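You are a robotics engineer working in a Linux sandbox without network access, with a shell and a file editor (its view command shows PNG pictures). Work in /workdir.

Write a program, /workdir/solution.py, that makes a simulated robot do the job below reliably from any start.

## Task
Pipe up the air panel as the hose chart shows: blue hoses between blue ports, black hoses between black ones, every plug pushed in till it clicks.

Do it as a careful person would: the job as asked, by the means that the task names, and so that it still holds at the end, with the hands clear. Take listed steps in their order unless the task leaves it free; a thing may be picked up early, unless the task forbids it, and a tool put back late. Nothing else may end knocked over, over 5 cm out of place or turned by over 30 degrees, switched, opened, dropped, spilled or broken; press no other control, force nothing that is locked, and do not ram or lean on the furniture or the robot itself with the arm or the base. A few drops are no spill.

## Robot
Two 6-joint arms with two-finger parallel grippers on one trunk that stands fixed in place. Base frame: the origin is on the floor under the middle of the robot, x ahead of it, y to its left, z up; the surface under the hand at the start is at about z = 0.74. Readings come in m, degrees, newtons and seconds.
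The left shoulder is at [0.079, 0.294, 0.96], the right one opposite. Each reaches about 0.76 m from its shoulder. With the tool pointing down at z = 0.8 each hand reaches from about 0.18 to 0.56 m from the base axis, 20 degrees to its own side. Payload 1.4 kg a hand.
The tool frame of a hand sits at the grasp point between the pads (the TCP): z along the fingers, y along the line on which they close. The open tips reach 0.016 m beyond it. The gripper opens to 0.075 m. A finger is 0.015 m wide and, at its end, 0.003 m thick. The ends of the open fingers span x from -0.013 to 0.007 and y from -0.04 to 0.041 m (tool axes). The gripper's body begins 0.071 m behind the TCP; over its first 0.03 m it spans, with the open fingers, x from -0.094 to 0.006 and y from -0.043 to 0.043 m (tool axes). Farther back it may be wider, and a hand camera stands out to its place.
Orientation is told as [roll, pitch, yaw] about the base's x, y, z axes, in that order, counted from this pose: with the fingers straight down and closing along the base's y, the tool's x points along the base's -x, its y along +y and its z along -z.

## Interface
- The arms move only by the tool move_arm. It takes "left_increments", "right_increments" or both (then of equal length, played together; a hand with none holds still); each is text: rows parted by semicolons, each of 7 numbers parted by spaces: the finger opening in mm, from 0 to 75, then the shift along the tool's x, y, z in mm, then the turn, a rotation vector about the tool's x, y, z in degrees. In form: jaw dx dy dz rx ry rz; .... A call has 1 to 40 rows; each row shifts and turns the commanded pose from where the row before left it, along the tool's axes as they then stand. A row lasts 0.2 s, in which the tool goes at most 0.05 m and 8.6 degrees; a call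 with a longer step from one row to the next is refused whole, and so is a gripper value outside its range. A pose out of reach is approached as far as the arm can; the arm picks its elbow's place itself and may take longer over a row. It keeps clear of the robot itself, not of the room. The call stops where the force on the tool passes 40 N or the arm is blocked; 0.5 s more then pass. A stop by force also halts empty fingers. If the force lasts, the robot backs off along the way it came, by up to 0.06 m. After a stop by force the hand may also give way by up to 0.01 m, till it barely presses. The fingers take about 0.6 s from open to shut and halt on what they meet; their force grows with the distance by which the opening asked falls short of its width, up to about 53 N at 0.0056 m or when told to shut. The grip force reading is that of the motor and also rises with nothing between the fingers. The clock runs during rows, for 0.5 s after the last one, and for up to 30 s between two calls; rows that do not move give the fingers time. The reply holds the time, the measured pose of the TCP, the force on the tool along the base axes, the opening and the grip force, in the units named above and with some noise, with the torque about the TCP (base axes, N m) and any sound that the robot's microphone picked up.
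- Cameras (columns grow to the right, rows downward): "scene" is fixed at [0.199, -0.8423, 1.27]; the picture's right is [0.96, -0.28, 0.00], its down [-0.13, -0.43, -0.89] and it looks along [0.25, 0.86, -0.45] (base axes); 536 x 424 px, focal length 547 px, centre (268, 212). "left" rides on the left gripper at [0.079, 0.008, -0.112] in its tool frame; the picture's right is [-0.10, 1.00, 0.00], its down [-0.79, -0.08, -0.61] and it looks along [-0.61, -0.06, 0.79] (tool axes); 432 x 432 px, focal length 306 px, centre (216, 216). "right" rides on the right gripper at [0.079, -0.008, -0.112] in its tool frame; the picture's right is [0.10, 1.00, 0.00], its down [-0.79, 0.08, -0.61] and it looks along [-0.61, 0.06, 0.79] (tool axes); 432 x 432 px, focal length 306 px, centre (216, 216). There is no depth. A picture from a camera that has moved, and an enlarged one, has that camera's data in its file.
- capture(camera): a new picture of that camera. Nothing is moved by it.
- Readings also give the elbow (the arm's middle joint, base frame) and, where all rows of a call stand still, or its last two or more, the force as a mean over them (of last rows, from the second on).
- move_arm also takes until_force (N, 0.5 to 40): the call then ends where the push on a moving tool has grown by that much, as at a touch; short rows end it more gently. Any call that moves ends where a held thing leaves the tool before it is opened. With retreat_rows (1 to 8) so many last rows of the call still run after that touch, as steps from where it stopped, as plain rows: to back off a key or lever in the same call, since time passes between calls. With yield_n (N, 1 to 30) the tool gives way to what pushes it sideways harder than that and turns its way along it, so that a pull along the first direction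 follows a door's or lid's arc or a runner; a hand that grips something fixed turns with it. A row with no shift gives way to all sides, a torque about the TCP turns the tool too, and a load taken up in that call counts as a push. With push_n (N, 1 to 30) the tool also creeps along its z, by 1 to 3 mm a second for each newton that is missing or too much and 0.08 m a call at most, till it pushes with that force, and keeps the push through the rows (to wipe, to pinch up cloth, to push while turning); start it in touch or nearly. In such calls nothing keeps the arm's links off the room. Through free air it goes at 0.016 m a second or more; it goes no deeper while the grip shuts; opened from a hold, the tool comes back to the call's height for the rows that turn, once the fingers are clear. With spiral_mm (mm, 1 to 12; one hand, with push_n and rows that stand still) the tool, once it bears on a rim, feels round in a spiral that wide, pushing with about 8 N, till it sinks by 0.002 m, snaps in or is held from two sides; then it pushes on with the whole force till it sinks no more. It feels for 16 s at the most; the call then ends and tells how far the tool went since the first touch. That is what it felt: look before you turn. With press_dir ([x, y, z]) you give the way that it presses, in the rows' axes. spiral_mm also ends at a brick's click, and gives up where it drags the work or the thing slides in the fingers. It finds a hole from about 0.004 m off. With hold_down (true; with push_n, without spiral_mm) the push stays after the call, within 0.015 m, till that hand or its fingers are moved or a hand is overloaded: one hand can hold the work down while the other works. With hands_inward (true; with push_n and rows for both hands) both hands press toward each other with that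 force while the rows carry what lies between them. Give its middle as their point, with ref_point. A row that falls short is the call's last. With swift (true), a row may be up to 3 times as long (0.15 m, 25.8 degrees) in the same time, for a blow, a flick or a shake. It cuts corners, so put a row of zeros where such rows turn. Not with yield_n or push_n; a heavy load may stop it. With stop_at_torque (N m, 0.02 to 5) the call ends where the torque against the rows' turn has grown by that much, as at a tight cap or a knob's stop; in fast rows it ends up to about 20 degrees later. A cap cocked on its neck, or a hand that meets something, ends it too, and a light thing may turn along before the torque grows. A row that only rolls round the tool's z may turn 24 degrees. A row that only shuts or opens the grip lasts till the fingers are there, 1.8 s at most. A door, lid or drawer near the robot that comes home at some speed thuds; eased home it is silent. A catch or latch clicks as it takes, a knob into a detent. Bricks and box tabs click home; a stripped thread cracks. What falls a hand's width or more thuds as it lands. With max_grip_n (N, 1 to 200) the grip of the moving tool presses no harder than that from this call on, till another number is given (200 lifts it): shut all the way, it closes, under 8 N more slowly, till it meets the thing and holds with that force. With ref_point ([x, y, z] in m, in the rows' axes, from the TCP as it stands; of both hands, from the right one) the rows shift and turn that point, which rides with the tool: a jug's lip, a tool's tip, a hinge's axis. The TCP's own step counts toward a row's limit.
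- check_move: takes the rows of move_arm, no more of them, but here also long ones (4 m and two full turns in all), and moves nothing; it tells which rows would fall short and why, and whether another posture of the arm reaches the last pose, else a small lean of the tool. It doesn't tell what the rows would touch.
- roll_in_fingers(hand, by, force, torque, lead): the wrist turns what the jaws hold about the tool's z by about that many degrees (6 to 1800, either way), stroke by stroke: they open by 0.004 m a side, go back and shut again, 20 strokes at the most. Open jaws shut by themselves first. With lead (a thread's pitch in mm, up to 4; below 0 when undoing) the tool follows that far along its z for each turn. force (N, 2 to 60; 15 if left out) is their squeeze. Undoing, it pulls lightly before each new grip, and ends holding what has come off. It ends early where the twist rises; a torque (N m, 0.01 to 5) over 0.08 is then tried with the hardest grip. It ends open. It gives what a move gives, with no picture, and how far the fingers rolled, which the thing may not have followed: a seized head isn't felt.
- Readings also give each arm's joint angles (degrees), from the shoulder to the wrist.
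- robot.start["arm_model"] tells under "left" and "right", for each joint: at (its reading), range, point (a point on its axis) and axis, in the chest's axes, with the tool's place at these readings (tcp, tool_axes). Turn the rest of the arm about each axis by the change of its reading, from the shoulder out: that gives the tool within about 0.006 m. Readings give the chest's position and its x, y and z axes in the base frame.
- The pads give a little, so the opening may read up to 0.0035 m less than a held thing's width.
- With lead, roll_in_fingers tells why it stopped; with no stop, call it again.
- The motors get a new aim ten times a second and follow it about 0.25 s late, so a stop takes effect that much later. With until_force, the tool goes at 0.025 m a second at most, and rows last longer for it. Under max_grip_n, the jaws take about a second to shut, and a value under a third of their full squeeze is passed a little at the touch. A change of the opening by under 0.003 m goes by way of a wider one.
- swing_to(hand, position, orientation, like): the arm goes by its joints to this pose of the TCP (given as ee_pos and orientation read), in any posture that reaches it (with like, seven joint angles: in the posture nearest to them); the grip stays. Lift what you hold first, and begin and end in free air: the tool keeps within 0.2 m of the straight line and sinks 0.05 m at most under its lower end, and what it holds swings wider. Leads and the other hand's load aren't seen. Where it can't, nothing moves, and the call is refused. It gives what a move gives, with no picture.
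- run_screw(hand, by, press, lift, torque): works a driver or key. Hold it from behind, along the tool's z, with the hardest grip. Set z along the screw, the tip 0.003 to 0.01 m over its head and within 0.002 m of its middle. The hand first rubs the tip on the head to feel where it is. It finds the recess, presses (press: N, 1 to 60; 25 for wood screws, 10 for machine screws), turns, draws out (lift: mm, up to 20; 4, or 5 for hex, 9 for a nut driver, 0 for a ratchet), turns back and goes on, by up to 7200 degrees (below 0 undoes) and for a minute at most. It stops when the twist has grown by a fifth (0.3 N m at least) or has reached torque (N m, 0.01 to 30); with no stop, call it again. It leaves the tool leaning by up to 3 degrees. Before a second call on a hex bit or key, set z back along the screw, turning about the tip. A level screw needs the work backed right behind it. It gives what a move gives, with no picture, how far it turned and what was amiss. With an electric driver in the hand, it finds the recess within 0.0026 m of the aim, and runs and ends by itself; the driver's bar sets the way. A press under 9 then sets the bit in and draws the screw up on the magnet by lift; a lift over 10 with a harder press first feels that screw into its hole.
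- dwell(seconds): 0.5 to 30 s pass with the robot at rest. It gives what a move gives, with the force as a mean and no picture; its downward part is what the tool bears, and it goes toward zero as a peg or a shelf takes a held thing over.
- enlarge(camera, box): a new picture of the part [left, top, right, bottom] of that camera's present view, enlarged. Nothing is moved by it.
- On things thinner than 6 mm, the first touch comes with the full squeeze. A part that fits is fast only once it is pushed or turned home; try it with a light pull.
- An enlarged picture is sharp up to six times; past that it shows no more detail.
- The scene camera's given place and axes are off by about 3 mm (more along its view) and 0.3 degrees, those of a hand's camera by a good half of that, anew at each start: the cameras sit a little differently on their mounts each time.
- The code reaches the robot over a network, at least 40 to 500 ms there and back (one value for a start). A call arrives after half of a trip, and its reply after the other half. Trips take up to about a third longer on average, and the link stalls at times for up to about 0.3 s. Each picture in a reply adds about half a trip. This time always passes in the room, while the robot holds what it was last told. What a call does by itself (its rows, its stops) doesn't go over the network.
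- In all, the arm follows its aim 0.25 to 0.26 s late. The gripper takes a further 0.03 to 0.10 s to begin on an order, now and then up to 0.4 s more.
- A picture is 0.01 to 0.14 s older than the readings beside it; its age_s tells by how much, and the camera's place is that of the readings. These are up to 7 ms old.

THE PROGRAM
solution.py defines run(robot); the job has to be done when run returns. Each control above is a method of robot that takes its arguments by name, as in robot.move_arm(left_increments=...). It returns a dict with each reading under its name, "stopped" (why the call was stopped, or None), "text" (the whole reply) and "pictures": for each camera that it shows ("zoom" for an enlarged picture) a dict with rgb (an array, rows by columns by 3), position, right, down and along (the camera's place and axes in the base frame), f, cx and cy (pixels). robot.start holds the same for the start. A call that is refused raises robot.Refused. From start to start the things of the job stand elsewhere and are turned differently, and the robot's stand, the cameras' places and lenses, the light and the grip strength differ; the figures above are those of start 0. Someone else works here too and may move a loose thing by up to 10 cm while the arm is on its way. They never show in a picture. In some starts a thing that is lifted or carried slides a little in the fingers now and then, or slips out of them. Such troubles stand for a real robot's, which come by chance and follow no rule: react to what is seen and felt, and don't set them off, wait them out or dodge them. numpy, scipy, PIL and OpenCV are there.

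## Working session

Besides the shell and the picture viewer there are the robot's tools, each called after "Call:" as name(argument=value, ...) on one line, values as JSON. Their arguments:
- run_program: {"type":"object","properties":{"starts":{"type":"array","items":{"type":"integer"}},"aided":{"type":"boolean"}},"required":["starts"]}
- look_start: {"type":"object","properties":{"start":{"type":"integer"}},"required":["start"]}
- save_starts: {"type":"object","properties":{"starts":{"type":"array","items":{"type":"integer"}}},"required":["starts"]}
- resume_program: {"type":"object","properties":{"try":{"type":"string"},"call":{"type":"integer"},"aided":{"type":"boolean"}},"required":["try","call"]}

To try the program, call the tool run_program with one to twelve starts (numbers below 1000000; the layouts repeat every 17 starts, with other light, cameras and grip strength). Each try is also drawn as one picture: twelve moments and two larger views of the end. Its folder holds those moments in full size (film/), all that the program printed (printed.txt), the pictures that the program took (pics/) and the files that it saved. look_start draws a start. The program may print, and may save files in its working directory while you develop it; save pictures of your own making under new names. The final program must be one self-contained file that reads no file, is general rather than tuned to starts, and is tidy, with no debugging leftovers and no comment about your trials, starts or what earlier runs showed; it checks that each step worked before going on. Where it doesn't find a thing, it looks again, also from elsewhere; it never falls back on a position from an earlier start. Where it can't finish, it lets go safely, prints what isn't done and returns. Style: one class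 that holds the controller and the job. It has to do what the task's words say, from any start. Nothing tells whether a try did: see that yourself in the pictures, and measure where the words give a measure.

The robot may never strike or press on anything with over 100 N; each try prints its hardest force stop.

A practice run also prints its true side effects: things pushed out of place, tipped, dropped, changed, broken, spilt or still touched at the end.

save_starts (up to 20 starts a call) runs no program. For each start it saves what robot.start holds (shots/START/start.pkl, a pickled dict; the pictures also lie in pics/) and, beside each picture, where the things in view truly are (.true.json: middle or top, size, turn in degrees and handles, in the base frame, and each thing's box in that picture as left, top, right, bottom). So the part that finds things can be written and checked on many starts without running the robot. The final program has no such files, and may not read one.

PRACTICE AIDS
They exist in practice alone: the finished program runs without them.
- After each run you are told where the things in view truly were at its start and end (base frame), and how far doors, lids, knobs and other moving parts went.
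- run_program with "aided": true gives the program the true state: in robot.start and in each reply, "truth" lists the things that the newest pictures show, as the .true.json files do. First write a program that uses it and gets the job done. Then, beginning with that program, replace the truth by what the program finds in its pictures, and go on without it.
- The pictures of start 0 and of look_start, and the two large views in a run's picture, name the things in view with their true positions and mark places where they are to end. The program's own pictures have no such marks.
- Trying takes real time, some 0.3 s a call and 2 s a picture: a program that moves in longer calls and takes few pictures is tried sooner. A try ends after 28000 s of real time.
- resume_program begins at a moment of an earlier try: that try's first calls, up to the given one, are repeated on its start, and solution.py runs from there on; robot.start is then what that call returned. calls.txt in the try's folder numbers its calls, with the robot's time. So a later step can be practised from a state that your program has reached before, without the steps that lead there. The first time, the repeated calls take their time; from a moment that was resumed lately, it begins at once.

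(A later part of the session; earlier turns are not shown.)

```bash
cd /workdir/runs/003_start0; ls -R; cut -c1-900 printed.txt | head -120; cat calls.txt | cut -c1-200
```

```text
.:
calls.txt
film
film.png
pics
printed.txt
solution.py

./film:
00_0s.png
01_0s.png
02_0s.png
03_0s.png
04_0s.png
05_0s.png
06_3s.png
07_3s.png
08_3s.png
09_3s.png
10_3s.png
11_3s.png

./pics:
000_left.json
000_left.png
000_right.json
000_right.png
000_scene.json
000_scene.png
001_zoom.json
001_zoom.png
002_zoom.json
002_zoom.png
003_zoom.json
003_zoom.png
004_zoom.json
004_zoom.png
005_zoom.json
005_zoom.png
006_zoom.json
006_zoom.png
007_zoom.json
007_zoom.png
008_zoom.json
008_zoom.png
['stopped', 'text', 't', 'left_ee_pos', 'left_orientation', 'left_ft_force', 'left_torque', 'left_width', 'left_grip_force', 'left_joint angles', 'left_elbow', 'right_ee_pos', 'right_orientation', 'right_ft_force', 'right_torque', 'right_width', 'right_grip_force', 'right_joint angles', 'right_elbow', 'chest position', 'chest axes', 'truth', 'pictures', 'arm_model'] ['Refused', 'start']
[{'name': 'blue air hose', 'centre': [0.416, 0.358, 0.744], 'corners': [[0.388, 0.273, 0.746], [0.424, 0.267, 0.746], [0.445, 0.429, 0.743], [0.414, 0.435, 0.747]], 'top_z': 0.747}, {'name': 'blue hose plug', 'centre': [0.385, 0.253, 0.746], 'size': [0.013, 0.013, 0.044], 'yaw': -6.0, 'tilt': 90, 'foot_top_z': [0.739, 0.754]}, {'name': 'blue hose plug', 'centre': [0.423, 0.247, 0.746], 'size': [0.013, 0.013, 0.044], 'yaw': -3.0, 'tilt': 90, 'foot_top_z': [0.739, 0.754]}, {'name': 'black air hose', 'centre': [0.295, -0.293, 0.742], 'corners': [[0.255, -0.358, 0.736], [0.284, -0.37, 0.743], [0.346, -0.218, 0.746], [0.308, -0.203, 0.746]], 'top_z': 0.746}, {'name': 'black hose plug', 'centre': [0.316, -0.184, 0.746], 'size': [0.013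, 0.013, 0.044], 'yaw': -22.0, 'tilt': 90, 'foot_top_z': [0.738, 0.754]}, {'name': 'black hose plug', 'centre': [0.353, -0.199, 0.746], 'size': [0.013, 0.013, 0.0
2.68 times; it has an f, cx and cy of its own
{'position': array([ 0.199 , -0.8423,  1.27  ]), 'right': array([ 0.9598, -0.2807,  0.    ]), 'down': array([-0.1256, -0.4294, -0.8943]), 'along': array([ 0.251 ,  0.8584, -0.4474]), 'f': 1464.9, 'cx': 182.2, 'cy': 137.0, 'age_s': 0.078, 'rgb': (424, 536, 3)}
5.96 times; it has an f, cx and cy of its own
{'position': array([ 0.199 , -0.8423,  1.27  ]), 'right': array([ 0.9598, -0.2807,  0.    ]), 'down': array([-0.1256, -0.4294, -0.8943]), 'along': array([ 0.251 ,  0.8584, -0.4474]), 'f': 3255.2, 'cx': 315.6, 'cy': 104.8, 'age_s': 0.065, 'rgb': (424, 536, 3)}
5.30 times; it has an f, cx and cy of its own
{'position': array([ 0.199 , -0.8423,  1.27  ]), 'right': array([ 0.9598, -0.2807,  0.    ]), 'down': array([-0.1256, -0.4294, -0.8943]), 'along': array([ 0.251 ,  0.8584, -0.4474]), 'f': 2896.9, 'cx': -34.1, 'cy': 116.6, 'age_s': 0.086, 'rgb': (424, 536, 3)}
1.84 times; it has an f, cx and cy of its own
{'position': array([ 0.199 , -0.8423,  1.27  ]), 'right': array([ 0.9598, -0.2807,  0.    ]), 'down': array([-0.1256, -0.4294, -0.8943]), 'along': array([ 0.251 ,  0.8584, -0.4474]), 'f': 1007.6, 'cx': 41.9, 'cy': 261.8, 'age_s': 0.063, 'rgb': (424, 536, 3)}
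4.47 times; it has an f, cx and cy of its own
{'position': array([ 0.199 , -0.8423,  1.27  ]), 'right': array([ 0.9598, -0.2807,  0.    ]), 'down': array([-0.1256, -0.4294, -0.8943]), 'along': array([ 0.251 ,  0.8584, -0.4474]), 'f': 2441.4, 'cx': -142.9, 'cy': -270.4, 'age_s': 0.084, 'rgb': (424, 536, 3)}
{'position': array([0.2611, 0.2091, 1.091 ]), 'right': array([ 0.1052,  0.9944, -0.008 ]), 'down': array([ 0.7829, -0.0779,  0.6173]), 'along': array([ 0.6132, -0.0712, -0.7867]), 'f': 1653.8, 'cx': -75.6, 'cy': 680.4, 'age_s': 0.088, 'rgb': (432, 432, 3)}
t: 2.7
left_ee_pos: [0.341, 0.2, 0.9784]
left_orientation: [-0.5, -0.4, -0.5]
left_ft_force: [-0.2, 0.5, -1.1]
left_mean force: [-0.04, -0.14, -0.04]
left_torque: [-0.01, -0.03, 0.02]
left_width: 0.0399
left_grip_force: 0.0
left_joint angles: [17.0, 14.4, 0.0, 88.6, 76.5, 89.6, 16.5]
left_elbow: [0.1442, 0.2751, 1.2171]
right_ee_pos: [0.2703, -0.052, 0.978]
right_orientation: [-0.1, -0.6, 0.5]
right_ft_force: [0.2, 0.4, -0.5]
right_mean force: [0.01, -0.02, 0.19]
right_torque: [0.02, 0.0, 0.01]
right_width: 0.075
right_grip_force: 0.0
right_joint angles: [44.6, 18.1, 0.0, 84.0, 77.6, 90.5, 44.0]
right_elbow: [0.1305, -0.2293, 1.2109]
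left joints allow a turn about the tool's z of: [140.0, -100.0]
chest position: [-0.0002, 0.0001, 0.9599]
chest axes: [[1.0, 0.0, 0.0], [0.0, 1.0, 0.0], [0.0, 0.0, 1.0]] dict_keys([])
{'stopped': None, 'text': 'left hand would fall short: row 2 (row 2: joint 3 at its end (1 is at the shoulder); short by 0.001 m and 16.0 degrees; no clear posture reaches the last pose from here; it does with the tool turned by [0.0, 11.0, 11.0] degrees about the base axes)', 'left hand would fall short': 'row 2 (row 2: joint 3 at its end (1 is at the shoulder); short by 0.001 m and 16.0 degrees; no clear posture reaches the last pose from here; it does with the tool turned by [0.0, 11.0, 11.0] degrees about the base axes)', 'truth': [{'name': 'blue air hose', 'centre': [0.416, 0.358, 0.744], 'corners': [[0.388, 0.273, 0.746], [0.424, 0.267, 0.746], [0.445, 0.429, 0.743], [0.414, 0.435, 0.747]], 'top_z': 0.747}, {'name': 'blue hose plug', 'centre': [0.385, 0.253, 0.746], 'size': [0.013, 0.013, 0.044], 'yaw': -6.0, 'tilt': 90, 'foot_top_z': [0.739, 0.754]}, {'name': 'blue hose plug', 'ce
1 0.1 s enlarge
2 0.3 s enlarge
3 0.5 s enlarge
4 0.7 s enlarge
5 1.0 s enlarge
6 1.2 s enlarge
7 1.4 s enlarge
8 1.6 s enlarge
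9 2.7 s move_arm
10 2.9 s check_move
```

```bash
cd /workdir; cat > tmp/mk.py <<'E'
import sys, numpy as np
from PIL import Image, ImageDraw
def montage(files,out,cols=3,scale=1.0,label=True):
    ims=[Image.open(f).convert('RGB') if isinstance(f,str) else Image.fromarray(f) for f in files]
    if scale!=1: ims=[i.resize((int(i.width*scale),int(i.height*scale)),Image.LANCZOS) for i in ims]
    W=max(i.width for i in ims);H=max(i.height for i in ims)
    rows=(len(ims)+cols-1)//cols
    M=Image.new('RGB',(W*min(cols,len(ims)),H*rows))
    for k,i in enumerate(ims):
        if label and isinstance(files[k],str): ImageDraw.Draw(i).text((3,3),files[k].split('/')[-1][:-4],fill=(255,255,0))
        M.paste(i,((k%cols)*W,(k//cols)*H))
    M.save(out)
if __name__=='__main__':
    montage(sys.argv[4:],sys.argv[1],int(sys.argv[2]),float(sys.argv[3]))
E
python3 tmp/mk.py tmp/a.png 3 1 runs/003_start0/pics/00[1-8]_zoom.png
```

```text
(no output)
```

View /workdir/tmp/a.png

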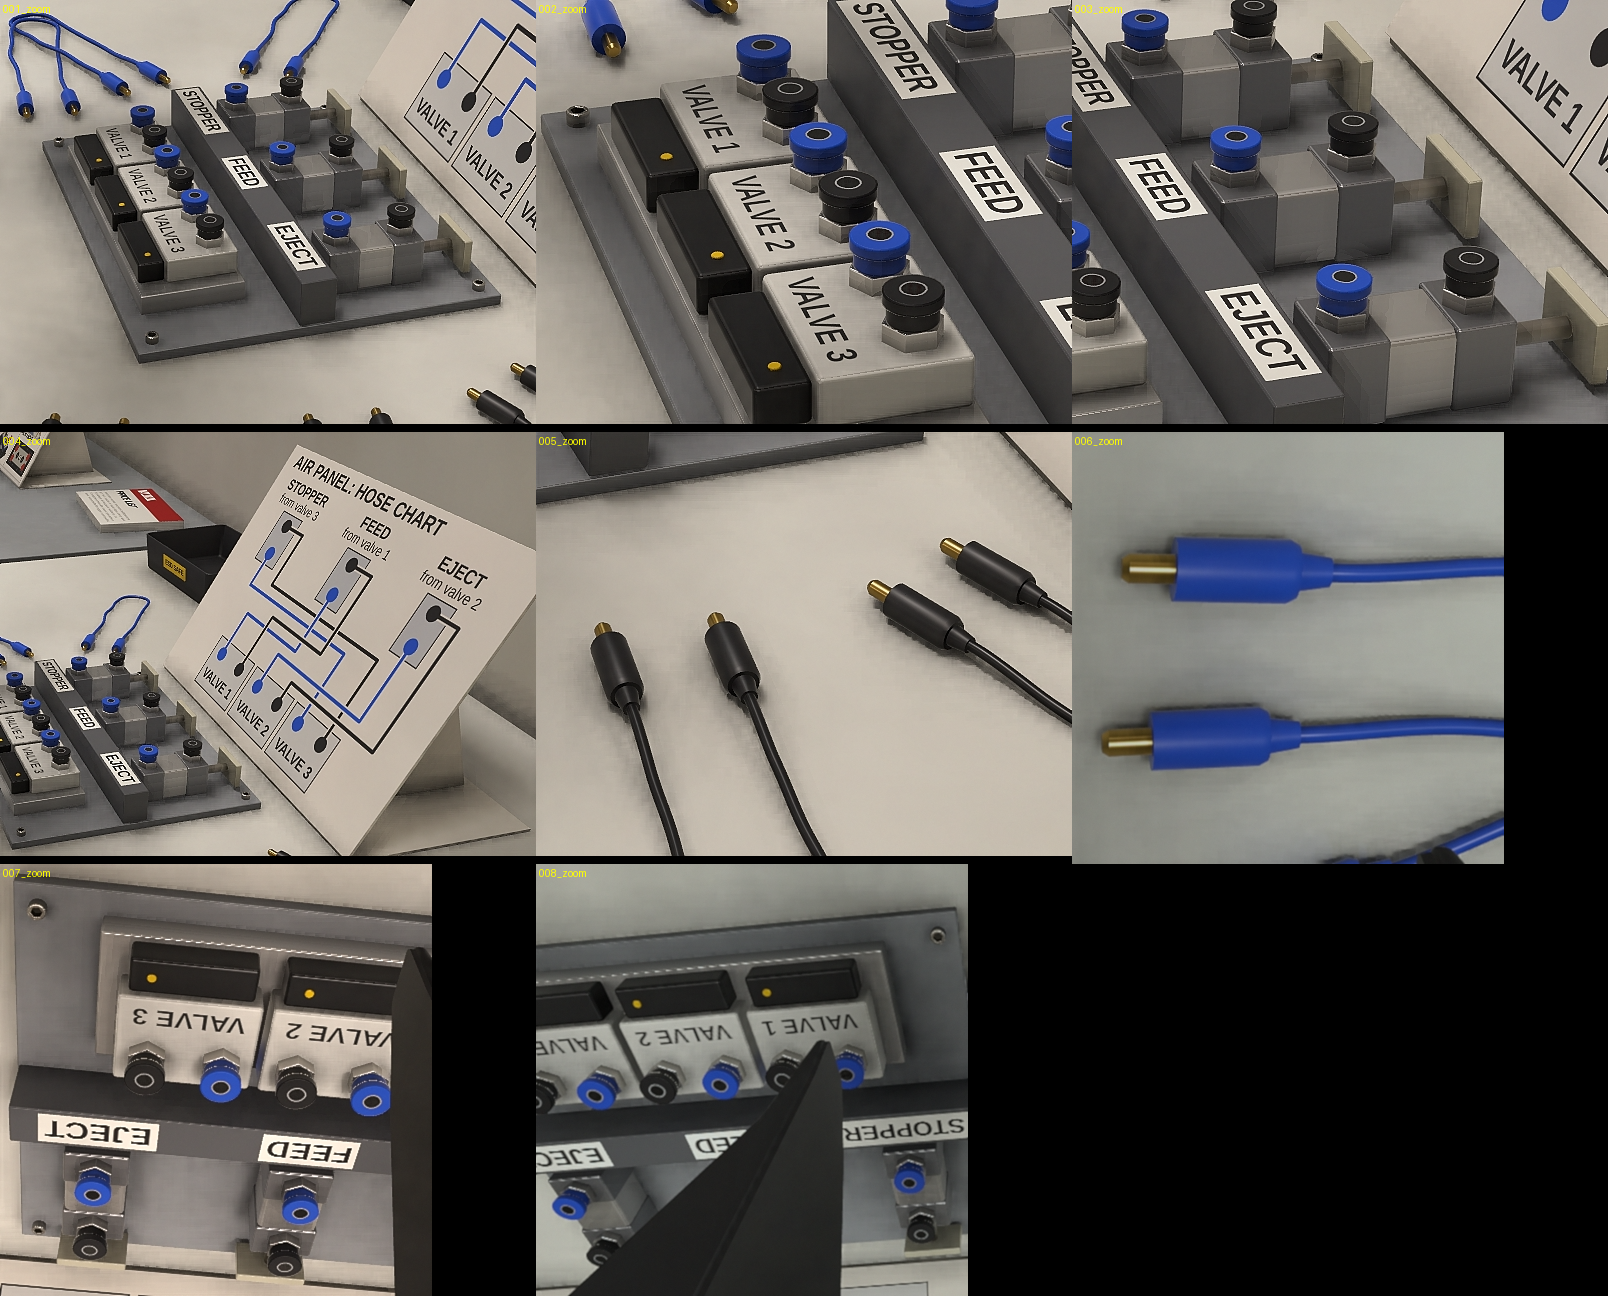

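```bash
mkdir -p /workdir/dev; cd /workdir; cat > dev/base.py <<'E'
import numpy as np, cv2, pickle, time
from scipy.spatial.transform import Rotation as Rot
np.set_printoptions(precision=4, suppress=True, linewidth=200)
DOWN=np.diag([-1.,1.,-1.])
def rpy2R(o): return Rot.from_euler('xyz',o,degrees=True).as_matrix()@DOWN
def R2rpy(R): return Rot.from_matrix(R@DOWN).as_euler('xyz',degrees=True)
def rv(v): return Rot.from_rotvec(np.asarray(v,float)).as_matrix()
def rvd(v): return rv(np.radians(v))
def lg(R): return Rot.from_matrix(R).as_rotvec()
def unit(v): v=np.asarray(v,float); return v/np.linalg.norm(v)
class Arm:
    def __init__(s,m,chest):
        k=[0,1,3,4,5,6]
        s.at=np.radians(np.array(m['at'])[k]); s.rng=np.radians(np.array(m['range'])[k])
        s.pt=np.array(m['point'])[k]+chest; s.ax=np.array([unit(a) for a in np.array(m['axis'])[k]])
        s.tcp=np.array(m['tcp'])+chest
        u,_,v=np.linalg.svd(np.array(m['tool_axes']).T); s.R=u@v
    def fk(s,q):
        R=np.eye(3);t=np.zeros(3);P=[];A=[]
        for i in range(6):
            P.append(R@s.pt[i]+t);A.append(R@s.ax[i])
            Ri=cv2.Rodrigues(s.ax[i]*(q[i]-s.at[i]))[0]
            t=t+R@(s.pt[i]-Ri@s.pt[i]);R=R@Ri
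        return R@s.tcp+t,R@s.R,np.array(P),np.array(A)
    def ik(s,p,R,q0,n=40):
        q=np.array(q0,float)
        for _ in range(n):
            pp,RR,P,A=s.fk(q)
            e=np.r_[p-pp,0.2*cv2.Rodrigues(R@RR.T)[0].ravel()]
            if np.linalg.norm(e)<1e-4: break
            J=np.vstack([np.cross(A,pp-P).T,0.2*A.T])
            dq=np.linalg.solve(J.T@J+1e-4*np.eye(6),J.T@e)
            dq*=min(1,0.4/np.abs(dq).max())
            q=np.clip(q+dq,s.rng[:,0],s.rng[:,1])
        return q,np.linalg.norm(e)
class Dev:
    def __init__(s,robot):
        s.r=robot; s.s=dict(robot.start)
        s.cmd={h:s.pose(h) for h in ('left','right')}
        s.jaw={h:s.s[h+'_width']*1000 for h in ('left','right')}
        s.log=[]
    def pose(s,h): return np.array(s.s[h+'_ee_pos']),rpy2R(s.s[h+'_orientation'])
    def upd(s,r):
        s.s.update(r); return r
    def rows(s,h,p,R,step=0.03,turn=7,jaw=None):
        p0,R0=s.cmd[h]; d=lg(R0.T@R)
        n=int(max(1,np.ceil(np.linalg.norm(p-p0)/step),np.ceil(np.degrees(np.linalg.norm(d))/turn)))
        if jaw is not None: s.jaw[h]=jaw
        out=[]
        for i in range(n):
            Ri=R0@rv(d*i/n)
            out.append([min(75,max(0,s.jaw[h])),*(Ri.T@(p-p0)/n*1000),*np.degrees(d/n)])
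        s.cmd[h]=(np.array(p,float),R)
        return out
    def send(s,h,rows,**kw):
        for i in range(0,len(rows),40):
            r=s.upd(s.r.move_arm(**{h+'_increments':'; '.join(' '.join('%.3f'%v for v in x) for x in rows[i:i+40])},**kw))
        return r
    def go(s,h,p=None,R=None,step=0.03,turn=7,jaw=None,hold=0,say=True,**kw):
        p=s.cmd[h][0] if p is None else np.array(p,float); R=s.cmd[h][1] if R is None else R
        rows=s.rows(h,p,R,step,turn,jaw)+[[min(75,s.jaw[h]),0,0,0,0,0,0]]*hold
        r=s.send(h,rows,**kw)
        if say: s.say(h,r)
        return r
    def say(s,h,r):
        pm,Rm=s.pose(h);p,R=s.cmd[h]
        extra={k:v for k,v in r.items() if not k.startswith(('left','right','chest')) and k not in('t','text','truth','pictures','arm_model') and v}
        print('t%.1f'%r['t'],h,'at',pm,'err',np.round((pm-p)*1000,1),np.round(np.degrees(lg(Rm@R.T)),1),'F',r[h+'_ft_force'],'w',r[h+'_width'],r[h+'_grip_force'],extra or '')
    def cap(s,c):
        r=s.r.capture(camera=c); s.upd(r); return r['pictures'][c]
    def zoom(s,c,p,half):
        pic=s.cam(c); u=proj(pic,p); z=(np.array(p)-pic['position'])@pic['along']; k=max(half*pic['f']/z,36)
        H,W=pic['rgb'].shape[:2]
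        u=np.clip(u,[k*W/H,k],[W-k*W/H,H-k])
        r=s.r.enlarge(camera=c,box=[int(max(0,u[0]-k*W/H)),int(max(0,u[1]-k)),int(min(W,u[0]+k*W/H)),int(min(H,u[1]+k))]); s.upd({a:b for a,b in r.items() if a!='pictures'})
        return r['pictures']['zoom']
    def cam(s,c):
        if c=='scene':
            return SCENE.get('p') or s.r.start['pictures']['scene']
        p,R=s.pose(c); g=1 if c=='left' else -1
        return dict(position=p+R@[0.079,0.008*g,-0.112],right=R@unit([-0.1*g,1,0]),down=R@unit([-.79,-.08*g,-.61]),along=R@unit([-.61,-.06*g,.79]),f=306.3,cx=216,cy=216,rgb=np.zeros((432,432,3)))
SCENE={}
def proj(pic,P):
    d=np.asarray(P,float)-pic['position']; z=d@pic['along']
    return np.stack([pic['cx']+pic['f']*(d@pic['right'])/z,pic['cy']+pic['f']*(d@pic['down'])/z],-1)
def ray(pic,u):
    u=np.asarray(u,float)
    return np.array(pic['along'])+((u[...,0]-pic['cx'])/pic['f'])[...,None]*np.array(pic['right'])+((u[...,1]-pic['cy'])/pic['f'])[...,None]*np.array(pic['down'])
def onz(pic,u,z):
    d=ray(pic,u); return np.array(pic['position'])+d*((z-pic['position'][2])/d[...,2])[...,None]
E
cat > solution.py <<'E'
import sys,os; sys.path.insert(0,'/workdir/dev')
print(os.getcwd(), os.path.exists('/workdir/dev/base.py'))
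from base import *
def run(robot):
    d=Dev(robot); h='right'
    for i in range(2): d.go(h)
    d.go(h,[0.36,-0.3,0.9],rpy2R([0,0,0]))
    for i in range(2): d.go(h)
    d.zoom('scene',d.pose(h)[0]+[0,0,0.08],0.13)
    d.zoom('scene',d.pose(h)[0],0.03)
    d.go(h,jaw=13,hold=3)
    d.zoom('scene',d.pose(h)[0],0.03)
    d.cap(h)
    d.go(h,R=rpy2R([0,0,-75]))
    d.zoom('scene',d.pose(h)[0]+[0,0,0.08],0.13)
    d.zoom('scene',d.pose(h)[0],0.03)
    d.go(h,jaw=0,hold=3)
    d.zoom('scene',d.pose(h)[0],0.03)
    d.zoom(h,d.pose(h)[0],0.03)
    d.go(h,jaw=40,hold=3)
    d.zoom('scene',d.pose(h)[0],0.03)
    for ax in range(3):
        for sg in (1,1,1,1,-1,-1,-1,-1,-1,-1):
            e=np.zeros(3);e[ax]=0.002*sg
            d.go(h,d.cmd[h][0]+e)
E
```

```text
(no output)
```

Call:
run_program(starts=[0])

```text
start 0: the program ran to its end; ended at 42 s after 48 calls; force stops 0; side effects: none; picture: runs/004_start0/film.png
truly, at the start (base frame, m): blue air hose middle [0.416, 0.358, 0.744]; blue hose plug middle [0.385, 0.253, 0.746], turned -6.0 degrees; blue hose plug middle [0.423, 0.247, 0.746], turned -3.0 degrees; black air hose middle [0.295, -0.293, 0.742]; black hose plug middle [0.316, -0.184, 0.746], turned -22.0 degrees; black hose plug middle [0.353, -0.199, 0.746], turned -22.0 degrees; blue air hose middle [0.448, 0.381, 0.744]; blue hose plug middle [0.467, 0.271, 0.747], turned 9.0 degrees; blue hose plug middle [0.505, 0.285, 0.746], turned 22.0 degrees; black air hose middle [0.466, -0.337, 0.743]; black hose plug middle [0.46, -0.226, 0.746], turned -6.0 degrees; black hose plug middle [0.5, -0.231, 0.746], turned -4.0 degrees; blue air hose middle [0.669, 0.364, 0.743]; blue hose plug middle [0.592, 0.285, 0.746],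 turned 142.0 degrees; blue hose plug middle [0.625, 0.263, 0.746], turned 144.0 degrees; black air hose middle [0.634, -0.32, 0.743]
truly, at the end (base frame, m): blue air hose middle [0.416, 0.358, 0.744]; blue hose plug middle [0.385, 0.253, 0.746], turned -6.0 degrees; blue hose plug middle [0.423, 0.247, 0.746], turned -3.0 degrees; black air hose middle [0.295, -0.293, 0.742]; black hose plug middle [0.316, -0.184, 0.746], turned -22.0 degrees; black hose plug middle [0.353, -0.199, 0.746], turned -22.0 degrees; blue air hose middle [0.448, 0.381, 0.744]; blue hose plug middle [0.467, 0.271, 0.747], turned 9.0 degrees; blue hose plug middle [0.505, 0.285, 0.746], turned 22.0 degrees; black air hose middle [0.466, -0.337, 0.743]; black hose plug middle [0.46, -0.226, 0.746], turned -6.0 degrees; black hose plug middle [0.5, -0.231, 0.746], turned -4.0 degrees; blue air hose middle [0.669, 0.364, 0.743]; blue hose plug middle [0.592, 0.285, 0.746], turned 142.0 degrees; blue hose plug middle [0.625, 0.263, 0.746], turned 144.0 degrees; black air hose middle [0.634, -0.32, 0.743]
, -0.9, 0.6] w 0.0399 0.0 
t23.7 right at [ 0.3576 -0.301   0.8984] err [-0.4 -1.  -1.6] [-0.5  0.6  0.2] F [5.5, -0.8, 1.5] w 0.0399 0.1 
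t24.5 right at [ 0.3554 -0.301   0.8983] err [-0.6 -1.  -1.7] [-0.5  0.6  0.2] F [6.2, 0.1, -0.3] w 0.0399 0.1 
t25.4 right at [ 0.3554 -0.2996  0.8985] err [-0.6 -1.6 -1.5] [-0.5  0.6  0.4] F [4.0, -1.1, -0.4] w 0.0399 0.0 
t26.2 right at [ 0.3555 -0.2975  0.8993] err [-0.5 -1.5 -0.7] [-0.5  0.4  0.5] F [5.4, -1.0, 0.3] w 0.0399 0.1 
t27.1 right at [ 0.3553 -0.2964  0.8995] err [-0.7 -2.4 -0.5] [-0.5  0.4  0.4] F [5.4, -1.0, 0.9] w 0.0399 0.1 
t27.9 right at [ 0.3548 -0.2942  0.8988] err [-1.2 -2.2 -1.2] [-0.4  0.5  0.4] F [4.1, -0.9, -0.5] w 0.0399 0.0 
t28.8 right at [ 0.3549 -0.2957  0.8986] err [-1.1 -1.7 -1.4] [-0.4  0.5  0.2] F [4.7, -0.3, 0.2] w 0.0399 0.1 
t29.6 right at [ 0.3548 -0.2963  0.8988] err [-1.2 -0.3 -1.2] [-0.4  0.5  0.1] F [4.6, 1.4, -0.5] w 0.0399 0.0 
t30.5 right at [ 0.3545 -0.2987  0.8987] err [-1.5 -0.7 -1.3] [-0.4  0.5 -0.4] F [5.1, -0.2, -0.4] w 0.0399 0.0 
t31.4 right at [ 0.3547 -0.3     0.8987] err [-1.3  0.  -1.3] [-0.4  0.5 -0.5] F [2.0, 0.3, -0.6] w 0.0399 0.0 
t32.2 right at [ 0.3546 -0.3024  0.8984] err [-1.4 -0.4 -1.6] [-0.4  0.5 -0.5] F [-3.0, 0.9, -2.2] w 0.0399 0.0 
t33.0 right at [ 0.3548 -0.3038  0.8987] err [-1.2  0.2 -1.3] [-0.5  0.5 -0.5] F [-3.8, 1.9, -0.5] w 0.0399 0.1 
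t33.9 right at [ 0.3557 -0.3042  0.9001] err [-0.3 -0.2 -1.9] [-0.5  0.2 -0.5] F [0.2, 2.0, -3.2] w 0.0399 0.0 
t34.8 right at [ 0.3565 -0.3042  0.9021] err [ 0.5 -0.2 -1.9] [-0.6  0.2 -0.5] F [-0.3, 0.8, -3.0] w 0.0399 0.1 
t35.6 right at [ 0.3568 -0.3044  0.9031] err [ 0.8 -0.4 -2.9] [-0.6  0.2 -0.5] F [1.1, 0.5, -4.4] w 0.0399 0.0 
t36.5 right at [ 0.3572 -0.3046  0.9053] err [ 1.2 -0.6 -2.7] [-0.6  0.2 -0.5] F [1.1, 0.8, -2.9] w 0.0399 0.1 
t37.3 right at [ 0.357  -0.3046  0.9053] err [ 1.  -0.6 -0.7] [-0.6  0.2 -0.5] F [5.1, -0.9, -0.8] w 0.0399 0.1 
t38.2 right at [ 0.3561 -0.3054  0.9041] err [ 0.1 -1.4  0.1] [-0.5  0.4 -0.5] F [-1.2, 0.3, -0.5] w 0.0399 0.0 
t39.0 right at [ 0.3568 -0.3051  0.9031] err [ 0.8 -1.1  1.1] [-0.5  0.2 -0.4] F [0.3, -0.1, 2.0] w 0.0399 0.0 
t39.9 right at [ 0.3561 -0.3046  0.9011] err [ 0.1 -0.6  1.1] [-0.5  0.3 -0.3] F [-0.6, -0.5, 2.2] w 0.0399 0.0 
t40.7 right at [ 0.3563 -0.3046  0.8995] err [ 0.3 -0.6  1.5] [-0.5  0.2 -0.3] F [-0.8, 0.7, 2.3] w 0.0399 0.0 
t41.6 right at [ 0.356  -0.3045  0.8975] err [ 0.  -0.5  1.5] [-0.5  0.2 -0.3] F [0.1, -0.3, 2.5] w 0.0399 0.1
```

```bash
cd /workdir; head -24 runs/004_start0/printed.txt | cut -c1-200; python3 tmp/mk.py tmp/a.png 3 1 $(ls runs/004_start0/pics/*.png | grep -v 000_)
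```

```text
/workdir/runs/004_start0 True
t0.8 right at [ 0.2703 -0.052   0.978 ] err [0. 0. 0.] [0. 0. 0.] F [-0.1, 0.3, 0.6] w 0.075 0.0 
t1.7 right at [ 0.2703 -0.052   0.978 ] err [0. 0. 0.] [0. 0. 0.] F [-0.4, -0.1, 0.4] w 0.075 0.2 
t4.3 right at [ 0.3576 -0.2993  0.9013] err [-2.4  0.7  1.3] [-0.7  0.1 -1. ] F [-5.9, 0.0, -1.1] w 0.075 0.0 
t5.2 right at [ 0.3583 -0.3011  0.9009] err [-1.7 -1.1  0.9] [-0.6  0.  -0.4] F [-5.7, -0.2, -0.9] w 0.075 0.2 
t6.0 right at [ 0.3583 -0.3011  0.9009] err [-1.7 -1.1  0.9] [-0.6  0.  -0.4] F [-6.1, 0.5, -0.8] w 0.075 0.1 
t8.3 right at [ 0.3585 -0.3003  0.9005] err [-1.5 -0.3  0.5] [-0.6  0.1 -0.3] F [-4.3, 0.5, -0.3] w 0.0126 0.0 
t11.6 right at [ 0.3574 -0.3014  0.8993] err [-2.6 -1.4 -0.7] [-0.5  0.6  1.6] F [6.3, 0.5, 0.1] w 0.0126 0.0 
t13.7 right at [ 0.3581 -0.3015  0.8995] err [-1.9 -1.5 -0.5] [-0.5  0.4  0.4] F [5.5, 0.6, -1.2] w 0.0001 41.2 
t15.8 right at [ 0.3581 -0.3011  0.8993] err [-1.9 -1.1 -0.7] [-0.5  0.4  0.5] F [-1.6, 0.2, -1.4] w 0.0399 0.1 
t16.9 right at [ 0.3602 -0.3011  0.8996] err [-1.8 -1.1 -0.4] [-0.6  0.3  0.5] F [-6.8, 0.3, -0.7] w 0.0399 0.1 
t17.7 right at [ 0.3629 -0.3015  0.8995] err [-1.1 -1.5 -0.5] [-0.6  0.2  0.4] F [-5.5, 1.0, -1.0] w 0.0399 0.0 
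t18.6 right at [ 0.3649 -0.3013  0.8993] err [-1.1 -1.3 -0.7] [-0.6  0.2  0.4] F [-5.7, 0.1, -0.6] w 0.0399 0.0 
t19.4 right at [ 0.3675 -0.3009  0.8991] err [-0.5 -0.9 -0.9] [-0.5  0.1  0.5] F [-5.7, 0.7, -1.8] w 0.0399 0.1 
t20.3 right at [ 0.3659 -0.3013  0.8986] err [-0.1 -1.3 -1.4] [-0.6  0.3  0.4] F [5.7, -1.6, 0.1] w 0.0399 0.1 
t21.1 right at [ 0.3633 -0.3008  0.8983] err [-0.7 -0.8 -1.7] [-0.5  0.4  0.4] F [4.9, -1.0, 0.1] w 0.0399 0.1 
t22.0 right at [ 0.3617 -0.3012  0.8982] err [-0.3 -1.2 -1.8] [-0.5  0.5  0.3] F [5.5, -0.6, 0.2] w 0.0399 0.0 
t22.8 right at [ 0.3599 -0.3011  0.8993] err [-0.1 -1.1 -0.7] [-0.5  0.3  0.3] F [5.3, -0.9, 0.6] w 0.0399 0.0 
t23.7 right at [ 0.3576 -0.301   0.8984] err [-0.4 -1.  -1.6] [-0.5  0.6  0.2] F [5.5, -0.8, 1.5] w 0.0399 0.1 
t24.5 right at [ 0.3554 -0.301   0.8983] err [-0.6 -1.  -1.7] [-0.5  0.6  0.2] F [6.2, 0.1, -0.3] w 0.0399 0.1 
t25.4 right at [ 0.3554 -0.2996  0.8985] err [-0.6 -1.6 -1.5] [-0.5  0.6  0.4] F [4.0, -1.1, -0.4] w 0.0399 0.0 
t26.2 right at [ 0.3555 -0.2975  0.8993] err [-0.5 -1.5 -0.7] [-0.5  0.4  0.5] F [5.4, -1.0, 0.3] w 0.0399 0.1 
t27.1 right at [ 0.3553 -0.2964  0.8995] err [-0.7 -2.4 -0.5] [-0.5  0.4  0.4] F [5.4, -1.0, 0.9] w 0.0399 0.1 
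t27.9 right at [ 0.3548 -0.2942  0.8988] err [-1.2 -2.2 -1.2] [-0.4  0.5  0.4] F [4.1, -0.9, -0.5] w 0.0399 0.0 
```

View /workdir/tmp/a.png

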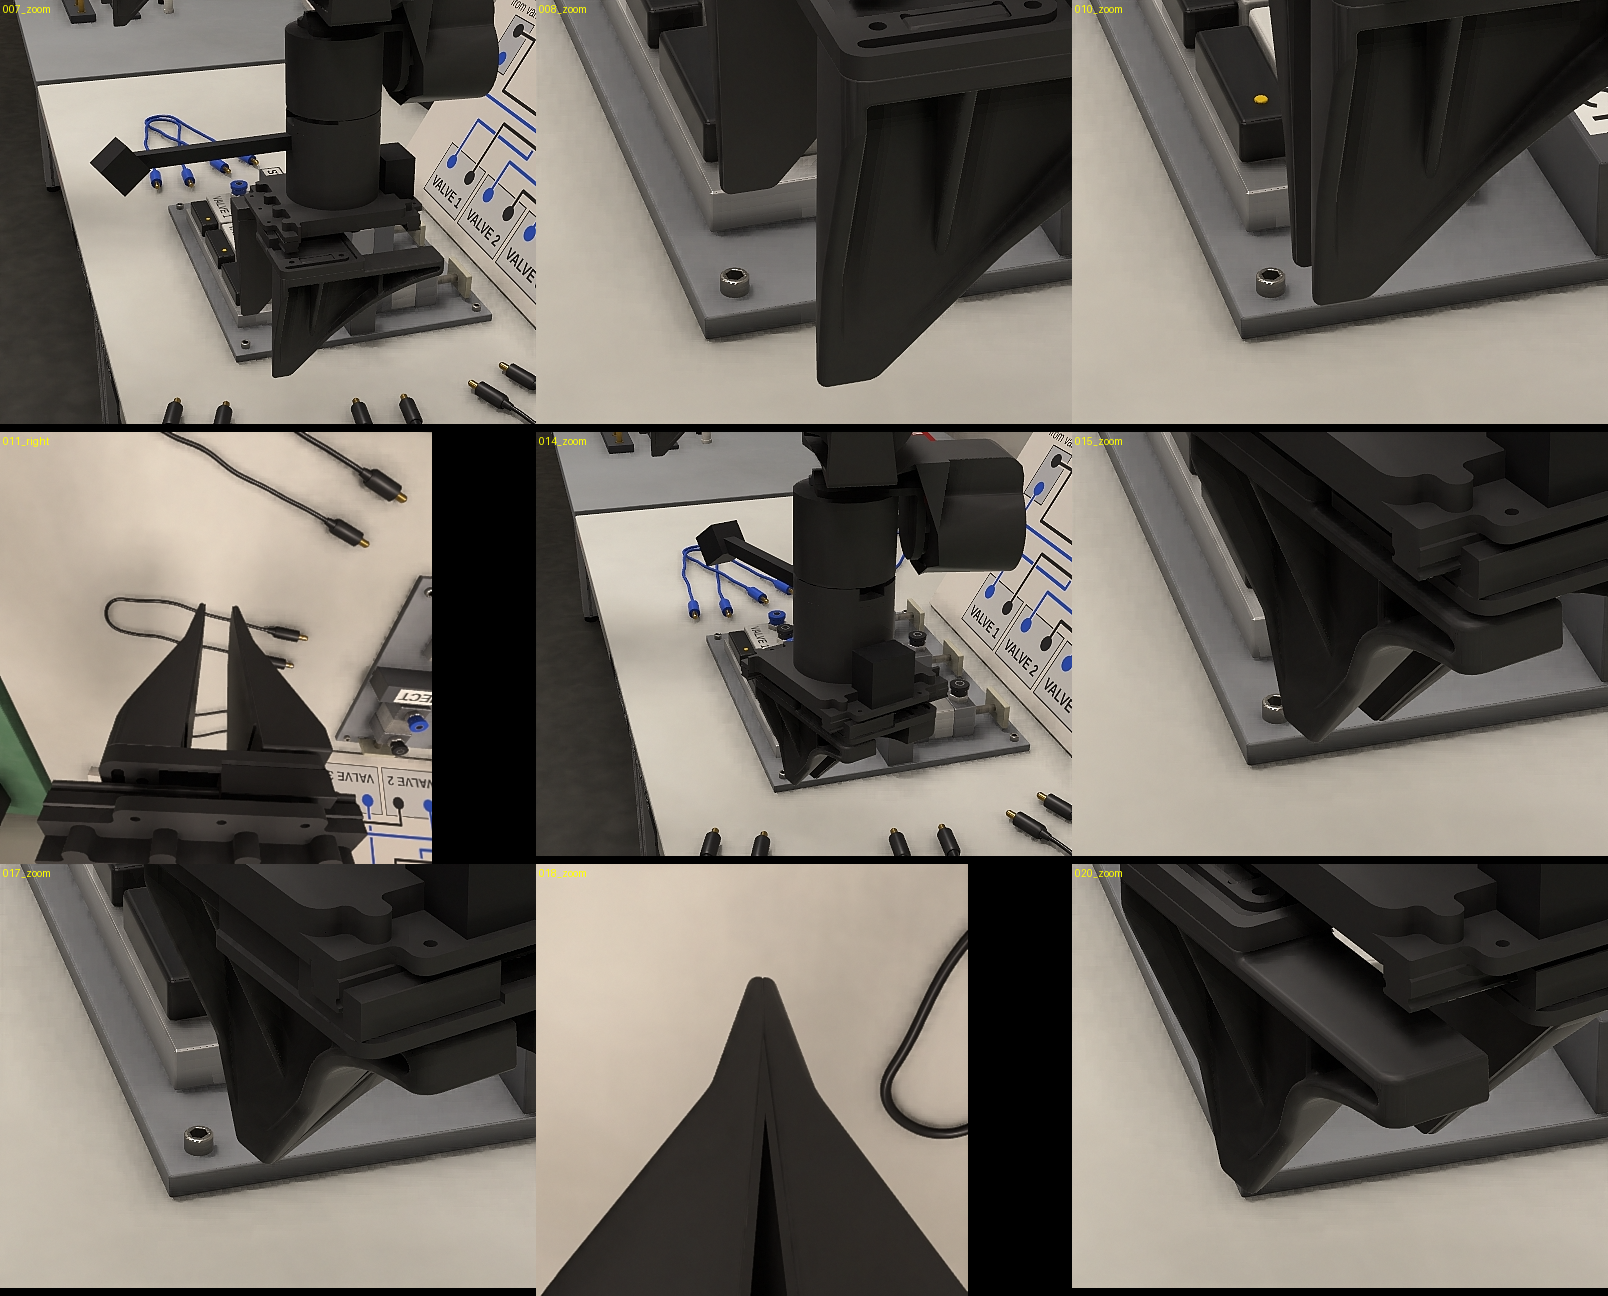

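```bash
cd /workdir; cat >> dev/base.py <<'E'
def tool(az,tilt,roll=0):
    """yaw az; tilt>0 turns z toward +x tool (tool leans back over its body side)"""
    return rpy2R([0,0,az])@rvd([0,tilt,0])@rvd([roll,0,0])
def q6(s,h): return np.radians(np.array(s[h+'_joint angles'])[[0,1,3,4,5,6]])
def arms(start): return {h:Arm(start['arm_model'][h],np.array(start['chest position'])) for h in ('left','right')}
CAM={h:np.array([0.079,0.008*g,-0.112]) for h,g in (('left',1),('right',-1))}
LOOK={h:unit([-.61,-.06*g,.79]) for h,g in (('left',1),('right',-1))}
E
cat > solution.py <<'E'
import sys,os; sys.path.insert(0,'/workdir/dev')
from base import *
def run(robot):
    d=Dev(robot); A=arms(robot.start); rec=[]
    C=np.array([0.45,-0.01,0.785])
    rec.append(('scene',d.zoom('scene',C,0.11),dict(d.s)))
    for h,g in (('right',-1),('left',1)):
        o='left' if h=='right' else 'right'
        d.go(o,[0.28,-0.42*g,0.98],tool(0,0))
        for az,tilt,dist in [(0,0,.27),(0,20,.27),(-30*g,0,.27),(-60*g,0,.27),(-90*g,0,.27),(-120*g,0,.27),(-60*g,-15,.27),(-30*g,-20,.27),(0,-20,.27),(30*g,0,.27),(30*g,20,.27),(0,35,.3),(-45*g,30,.3),(0,0,.27)]:
            R=tool(az,tilt)
            p=C-R@(unit(LOOK[h]+[0.3,0,0.1])*dist)-R@CAM[h]
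            q,e=A[h].ik(p,R,q6(d.s,h))
            print(az,tilt,p,np.degrees(q).round(),e)
            if e>1e-3 or p[2]<0.85: continue
            d.go(h,p,R,hold=2)
            rec.append((h,d.cap(h),dict(d.s)))
    for r in rec: r[2].pop('pictures',None)
    pickle.dump(rec,open('rec.pkl','wb'))
E
```

```text
(no output)
```

Call:
run_program(starts=[0])

```text
start 0: the program ran to its end; ended at 22 s after 15 calls; force stops 0; side effects: none; picture: runs/005_start0/film.png
truly, at the start (base frame, m): blue air hose middle [0.416, 0.358, 0.744]; blue hose plug middle [0.385, 0.253, 0.746], turned -6.0 degrees; blue hose plug middle [0.423, 0.247, 0.746], turned -3.0 degrees; black air hose middle [0.295, -0.293, 0.742]; black hose plug middle [0.316, -0.184, 0.746], turned -22.0 degrees; black hose plug middle [0.353, -0.199, 0.746], turned -22.0 degrees; blue air hose middle [0.448, 0.381, 0.744]; blue hose plug middle [0.467, 0.271, 0.747], turned 9.0 degrees; blue hose plug middle [0.505, 0.285, 0.746], turned 22.0 degrees; black air hose middle [0.466, -0.337, 0.743]; black hose plug middle [0.46, -0.226, 0.746], turned -6.0 degrees; black hose plug middle [0.5, -0.231, 0.746], turned -4.0 degrees; blue air hose middle [0.669, 0.364, 0.743]; blue hose plug middle [0.592, 0.285, 0.746], turned 142.0 degrees; blue hose plug middle [0.625, 0.263, 0.746], turned 144.0 degrees; black air hose middle [0.634, -0.32, 0.743]
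truly, at the end (base frame, m): blue air hose middle [0.416, 0.358, 0.744]; blue hose plug middle [0.385, 0.253, 0.746], turned -6.0 degrees; blue hose plug middle [0.423, 0.247, 0.746], turned -3.0 degrees; black air hose middle [0.295, -0.293, 0.742]; black hose plug middle [0.316, -0.184, 0.746], turned -22.0 degrees; black hose plug middle [0.353, -0.199, 0.746], turned -22.0 degrees; blue air hose middle [0.448, 0.381, 0.744]; blue hose plug middle [0.467, 0.271, 0.747], turned 9.0 degrees; blue hose plug middle [0.505, 0.285, 0.746], turned 22.0 degrees; black air hose middle [0.466, -0.337, 0.743]; black hose plug middle [0.46, -0.226, 0.746], turned -6.0 degrees; black hose plug middle [0.5, -0.231, 0.746], turned -4.0 degrees; blue air hose middle [0.669, 0.364, 0.743]; blue hose plug middle [0.592, 0.285, 0.746], turned 142.0 degrees; blue hose plug middle [0.625, 0.263, 0.746], turned 144.0 degrees; black air hose middle [0.634, -0.32, 0.743]
0.9201] [ 33.  37.  69.  61.  83. -26.] 4.838970011925083e-06
t5.3 right at [ 0.4331 -0.0558  0.921 ] err [-1.7 -1.2  0.9] [-0.6 -0.1 -0.6] F [-5.0, -2.7, -0.6] w 0.075 0.0 
30 -20 [ 0.4045 -0.0468  0.9156] [37. 27. 86. 47. 92.  6.] 1.2476352056214402e-05
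t7.5 right at [ 0.4029 -0.0467  0.9136] err [-1.6  0.1 -2. ] [-0.2  0.7  0.8] F [5.7, 3.8, 1.2] w 0.075 0.2 
0 -20 [ 0.3922 -0.0192  0.9156] [ 42.  30.  80.  54. 103.  40.] 2.0670994735301495e-05
t9.8 right at [ 0.3919 -0.0179  0.9175] err [-0.3  1.3  1.9] [0.4 0.  0.8] F [-5.1, -5.6, -1.7] w 0.075 0.0 
-30 0 [ 0.4371 -0.0131  0.9275] [33. 63. 19. 88. 90. 63.] 0.05253385523649774
-30 20 [ 0.4798 -0.0378  0.9222] [23. 60. 34. 82. 74. 53.] 0.07941440718773418
0 35 [ 0.532  -0.0211  0.936 ] [24. 62. 34. 78. 74. 26.] 0.15115683325079876
45 30 [0.5062 0.0306 0.9426] [38. 60. 34. 78. 93. -7.] 0.15551322806744328
0 0 [ 0.4404 -0.0192  0.9275] [33. 59. 29. 87. 90. 34.] 0.07339780778545035
t13.7 right at [ 0.2831 -0.4197  0.9778] err [ 3.1  0.3 -2.2] [-0.2 -0.7 -1. ] F [-4.6, 2.0, -2.7] w 0.075 0.2 
0 0 [ 0.4404 -0.0008  0.9275] [35. 71.  6. 88. 90. 35.] 0.033428116009466366
0 20 [ 0.4897 -0.0008  0.9222] [29. 60. 36. 80. 79. 32.] 0.09476423978543684
-30 0 [0.4462 0.0027 0.9275] [37. 71.  6. 88. 90.  7.] 0.039260553258992144
-60 0 [0.4531 0.0029 0.9275] [ 39.  71.   7.  88.  90. -21.] 0.0392930366420584
-90 0 [ 0.4592 -0.0004  0.9275] [ 41.  70.   8.  88.  90. -49.] 0.034519805887586685
-120 0 [ 0.4627 -0.0062  0.9275] [ 42.  69.   9.  88.  90. -78.] 0.019154630257646497
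-60 -15 [0.4348 0.0346 0.9201] [ 35.  40.  64.  63.  84. -24.] 7.756572334081244e-06
t17.6 left at [0.4335 0.0352 0.9202] err [-1.3  0.6  0.1] [-0.2 -0.3  0.7] F [-5.6, 3.5, -0.9] w 0.0752 0.1 
-30 -20 [0.4045 0.0268 0.9156] [39. 29. 82. 49. 93.  8.] 1.4113761595271374e-05
t19.9 left at [0.4029 0.0274 0.9128] err [-1.6  0.6 -2.8] [ 0.2  0.7 -0.9] F [7.8, -5.1, 0.6] w 0.0752 0.1 
0 -20 [ 0.3922 -0.0008  0.9156] [ 44.  34.  75.  57. 104.  42.] 2.4664634911026453e-05
t22.1 left at [ 0.3925 -0.0025  0.917 ] err [ 0.3 -1.7  1.4] [-0.6  0.  -0.5] F [-5.6, 6.5, -3.3] w 0.0752 0.0 
30 0 [ 0.4371 -0.0069  0.9275] [34. 60. 26. 88. 90. 65.] 0.06441320622061027
30 20 [0.4798 0.0178 0.9222] [25. 63. 29. 80. 73. 55.] 0.08588780944463012
0 35 [0.532  0.0011 0.936 ] [26. 65. 29. 78. 74. 26.] 0.15884982120178637
-45 30 [ 0.5062 -0.0506  0.9426] [39. 64. 29. 78. 91. -4.] 0.1655478515456395
0 0 [ 0.4404 -0.0008  0.9275] [35. 59. 29. 83. 90. 35.] 0.06579365969605744
```

```bash
cd /workdir; python3 tmp/mk.py tmp/a.png 4 1 $(ls runs/005_start0/pics/*.png | grep -v 000_)
```

```text
(no output)
```

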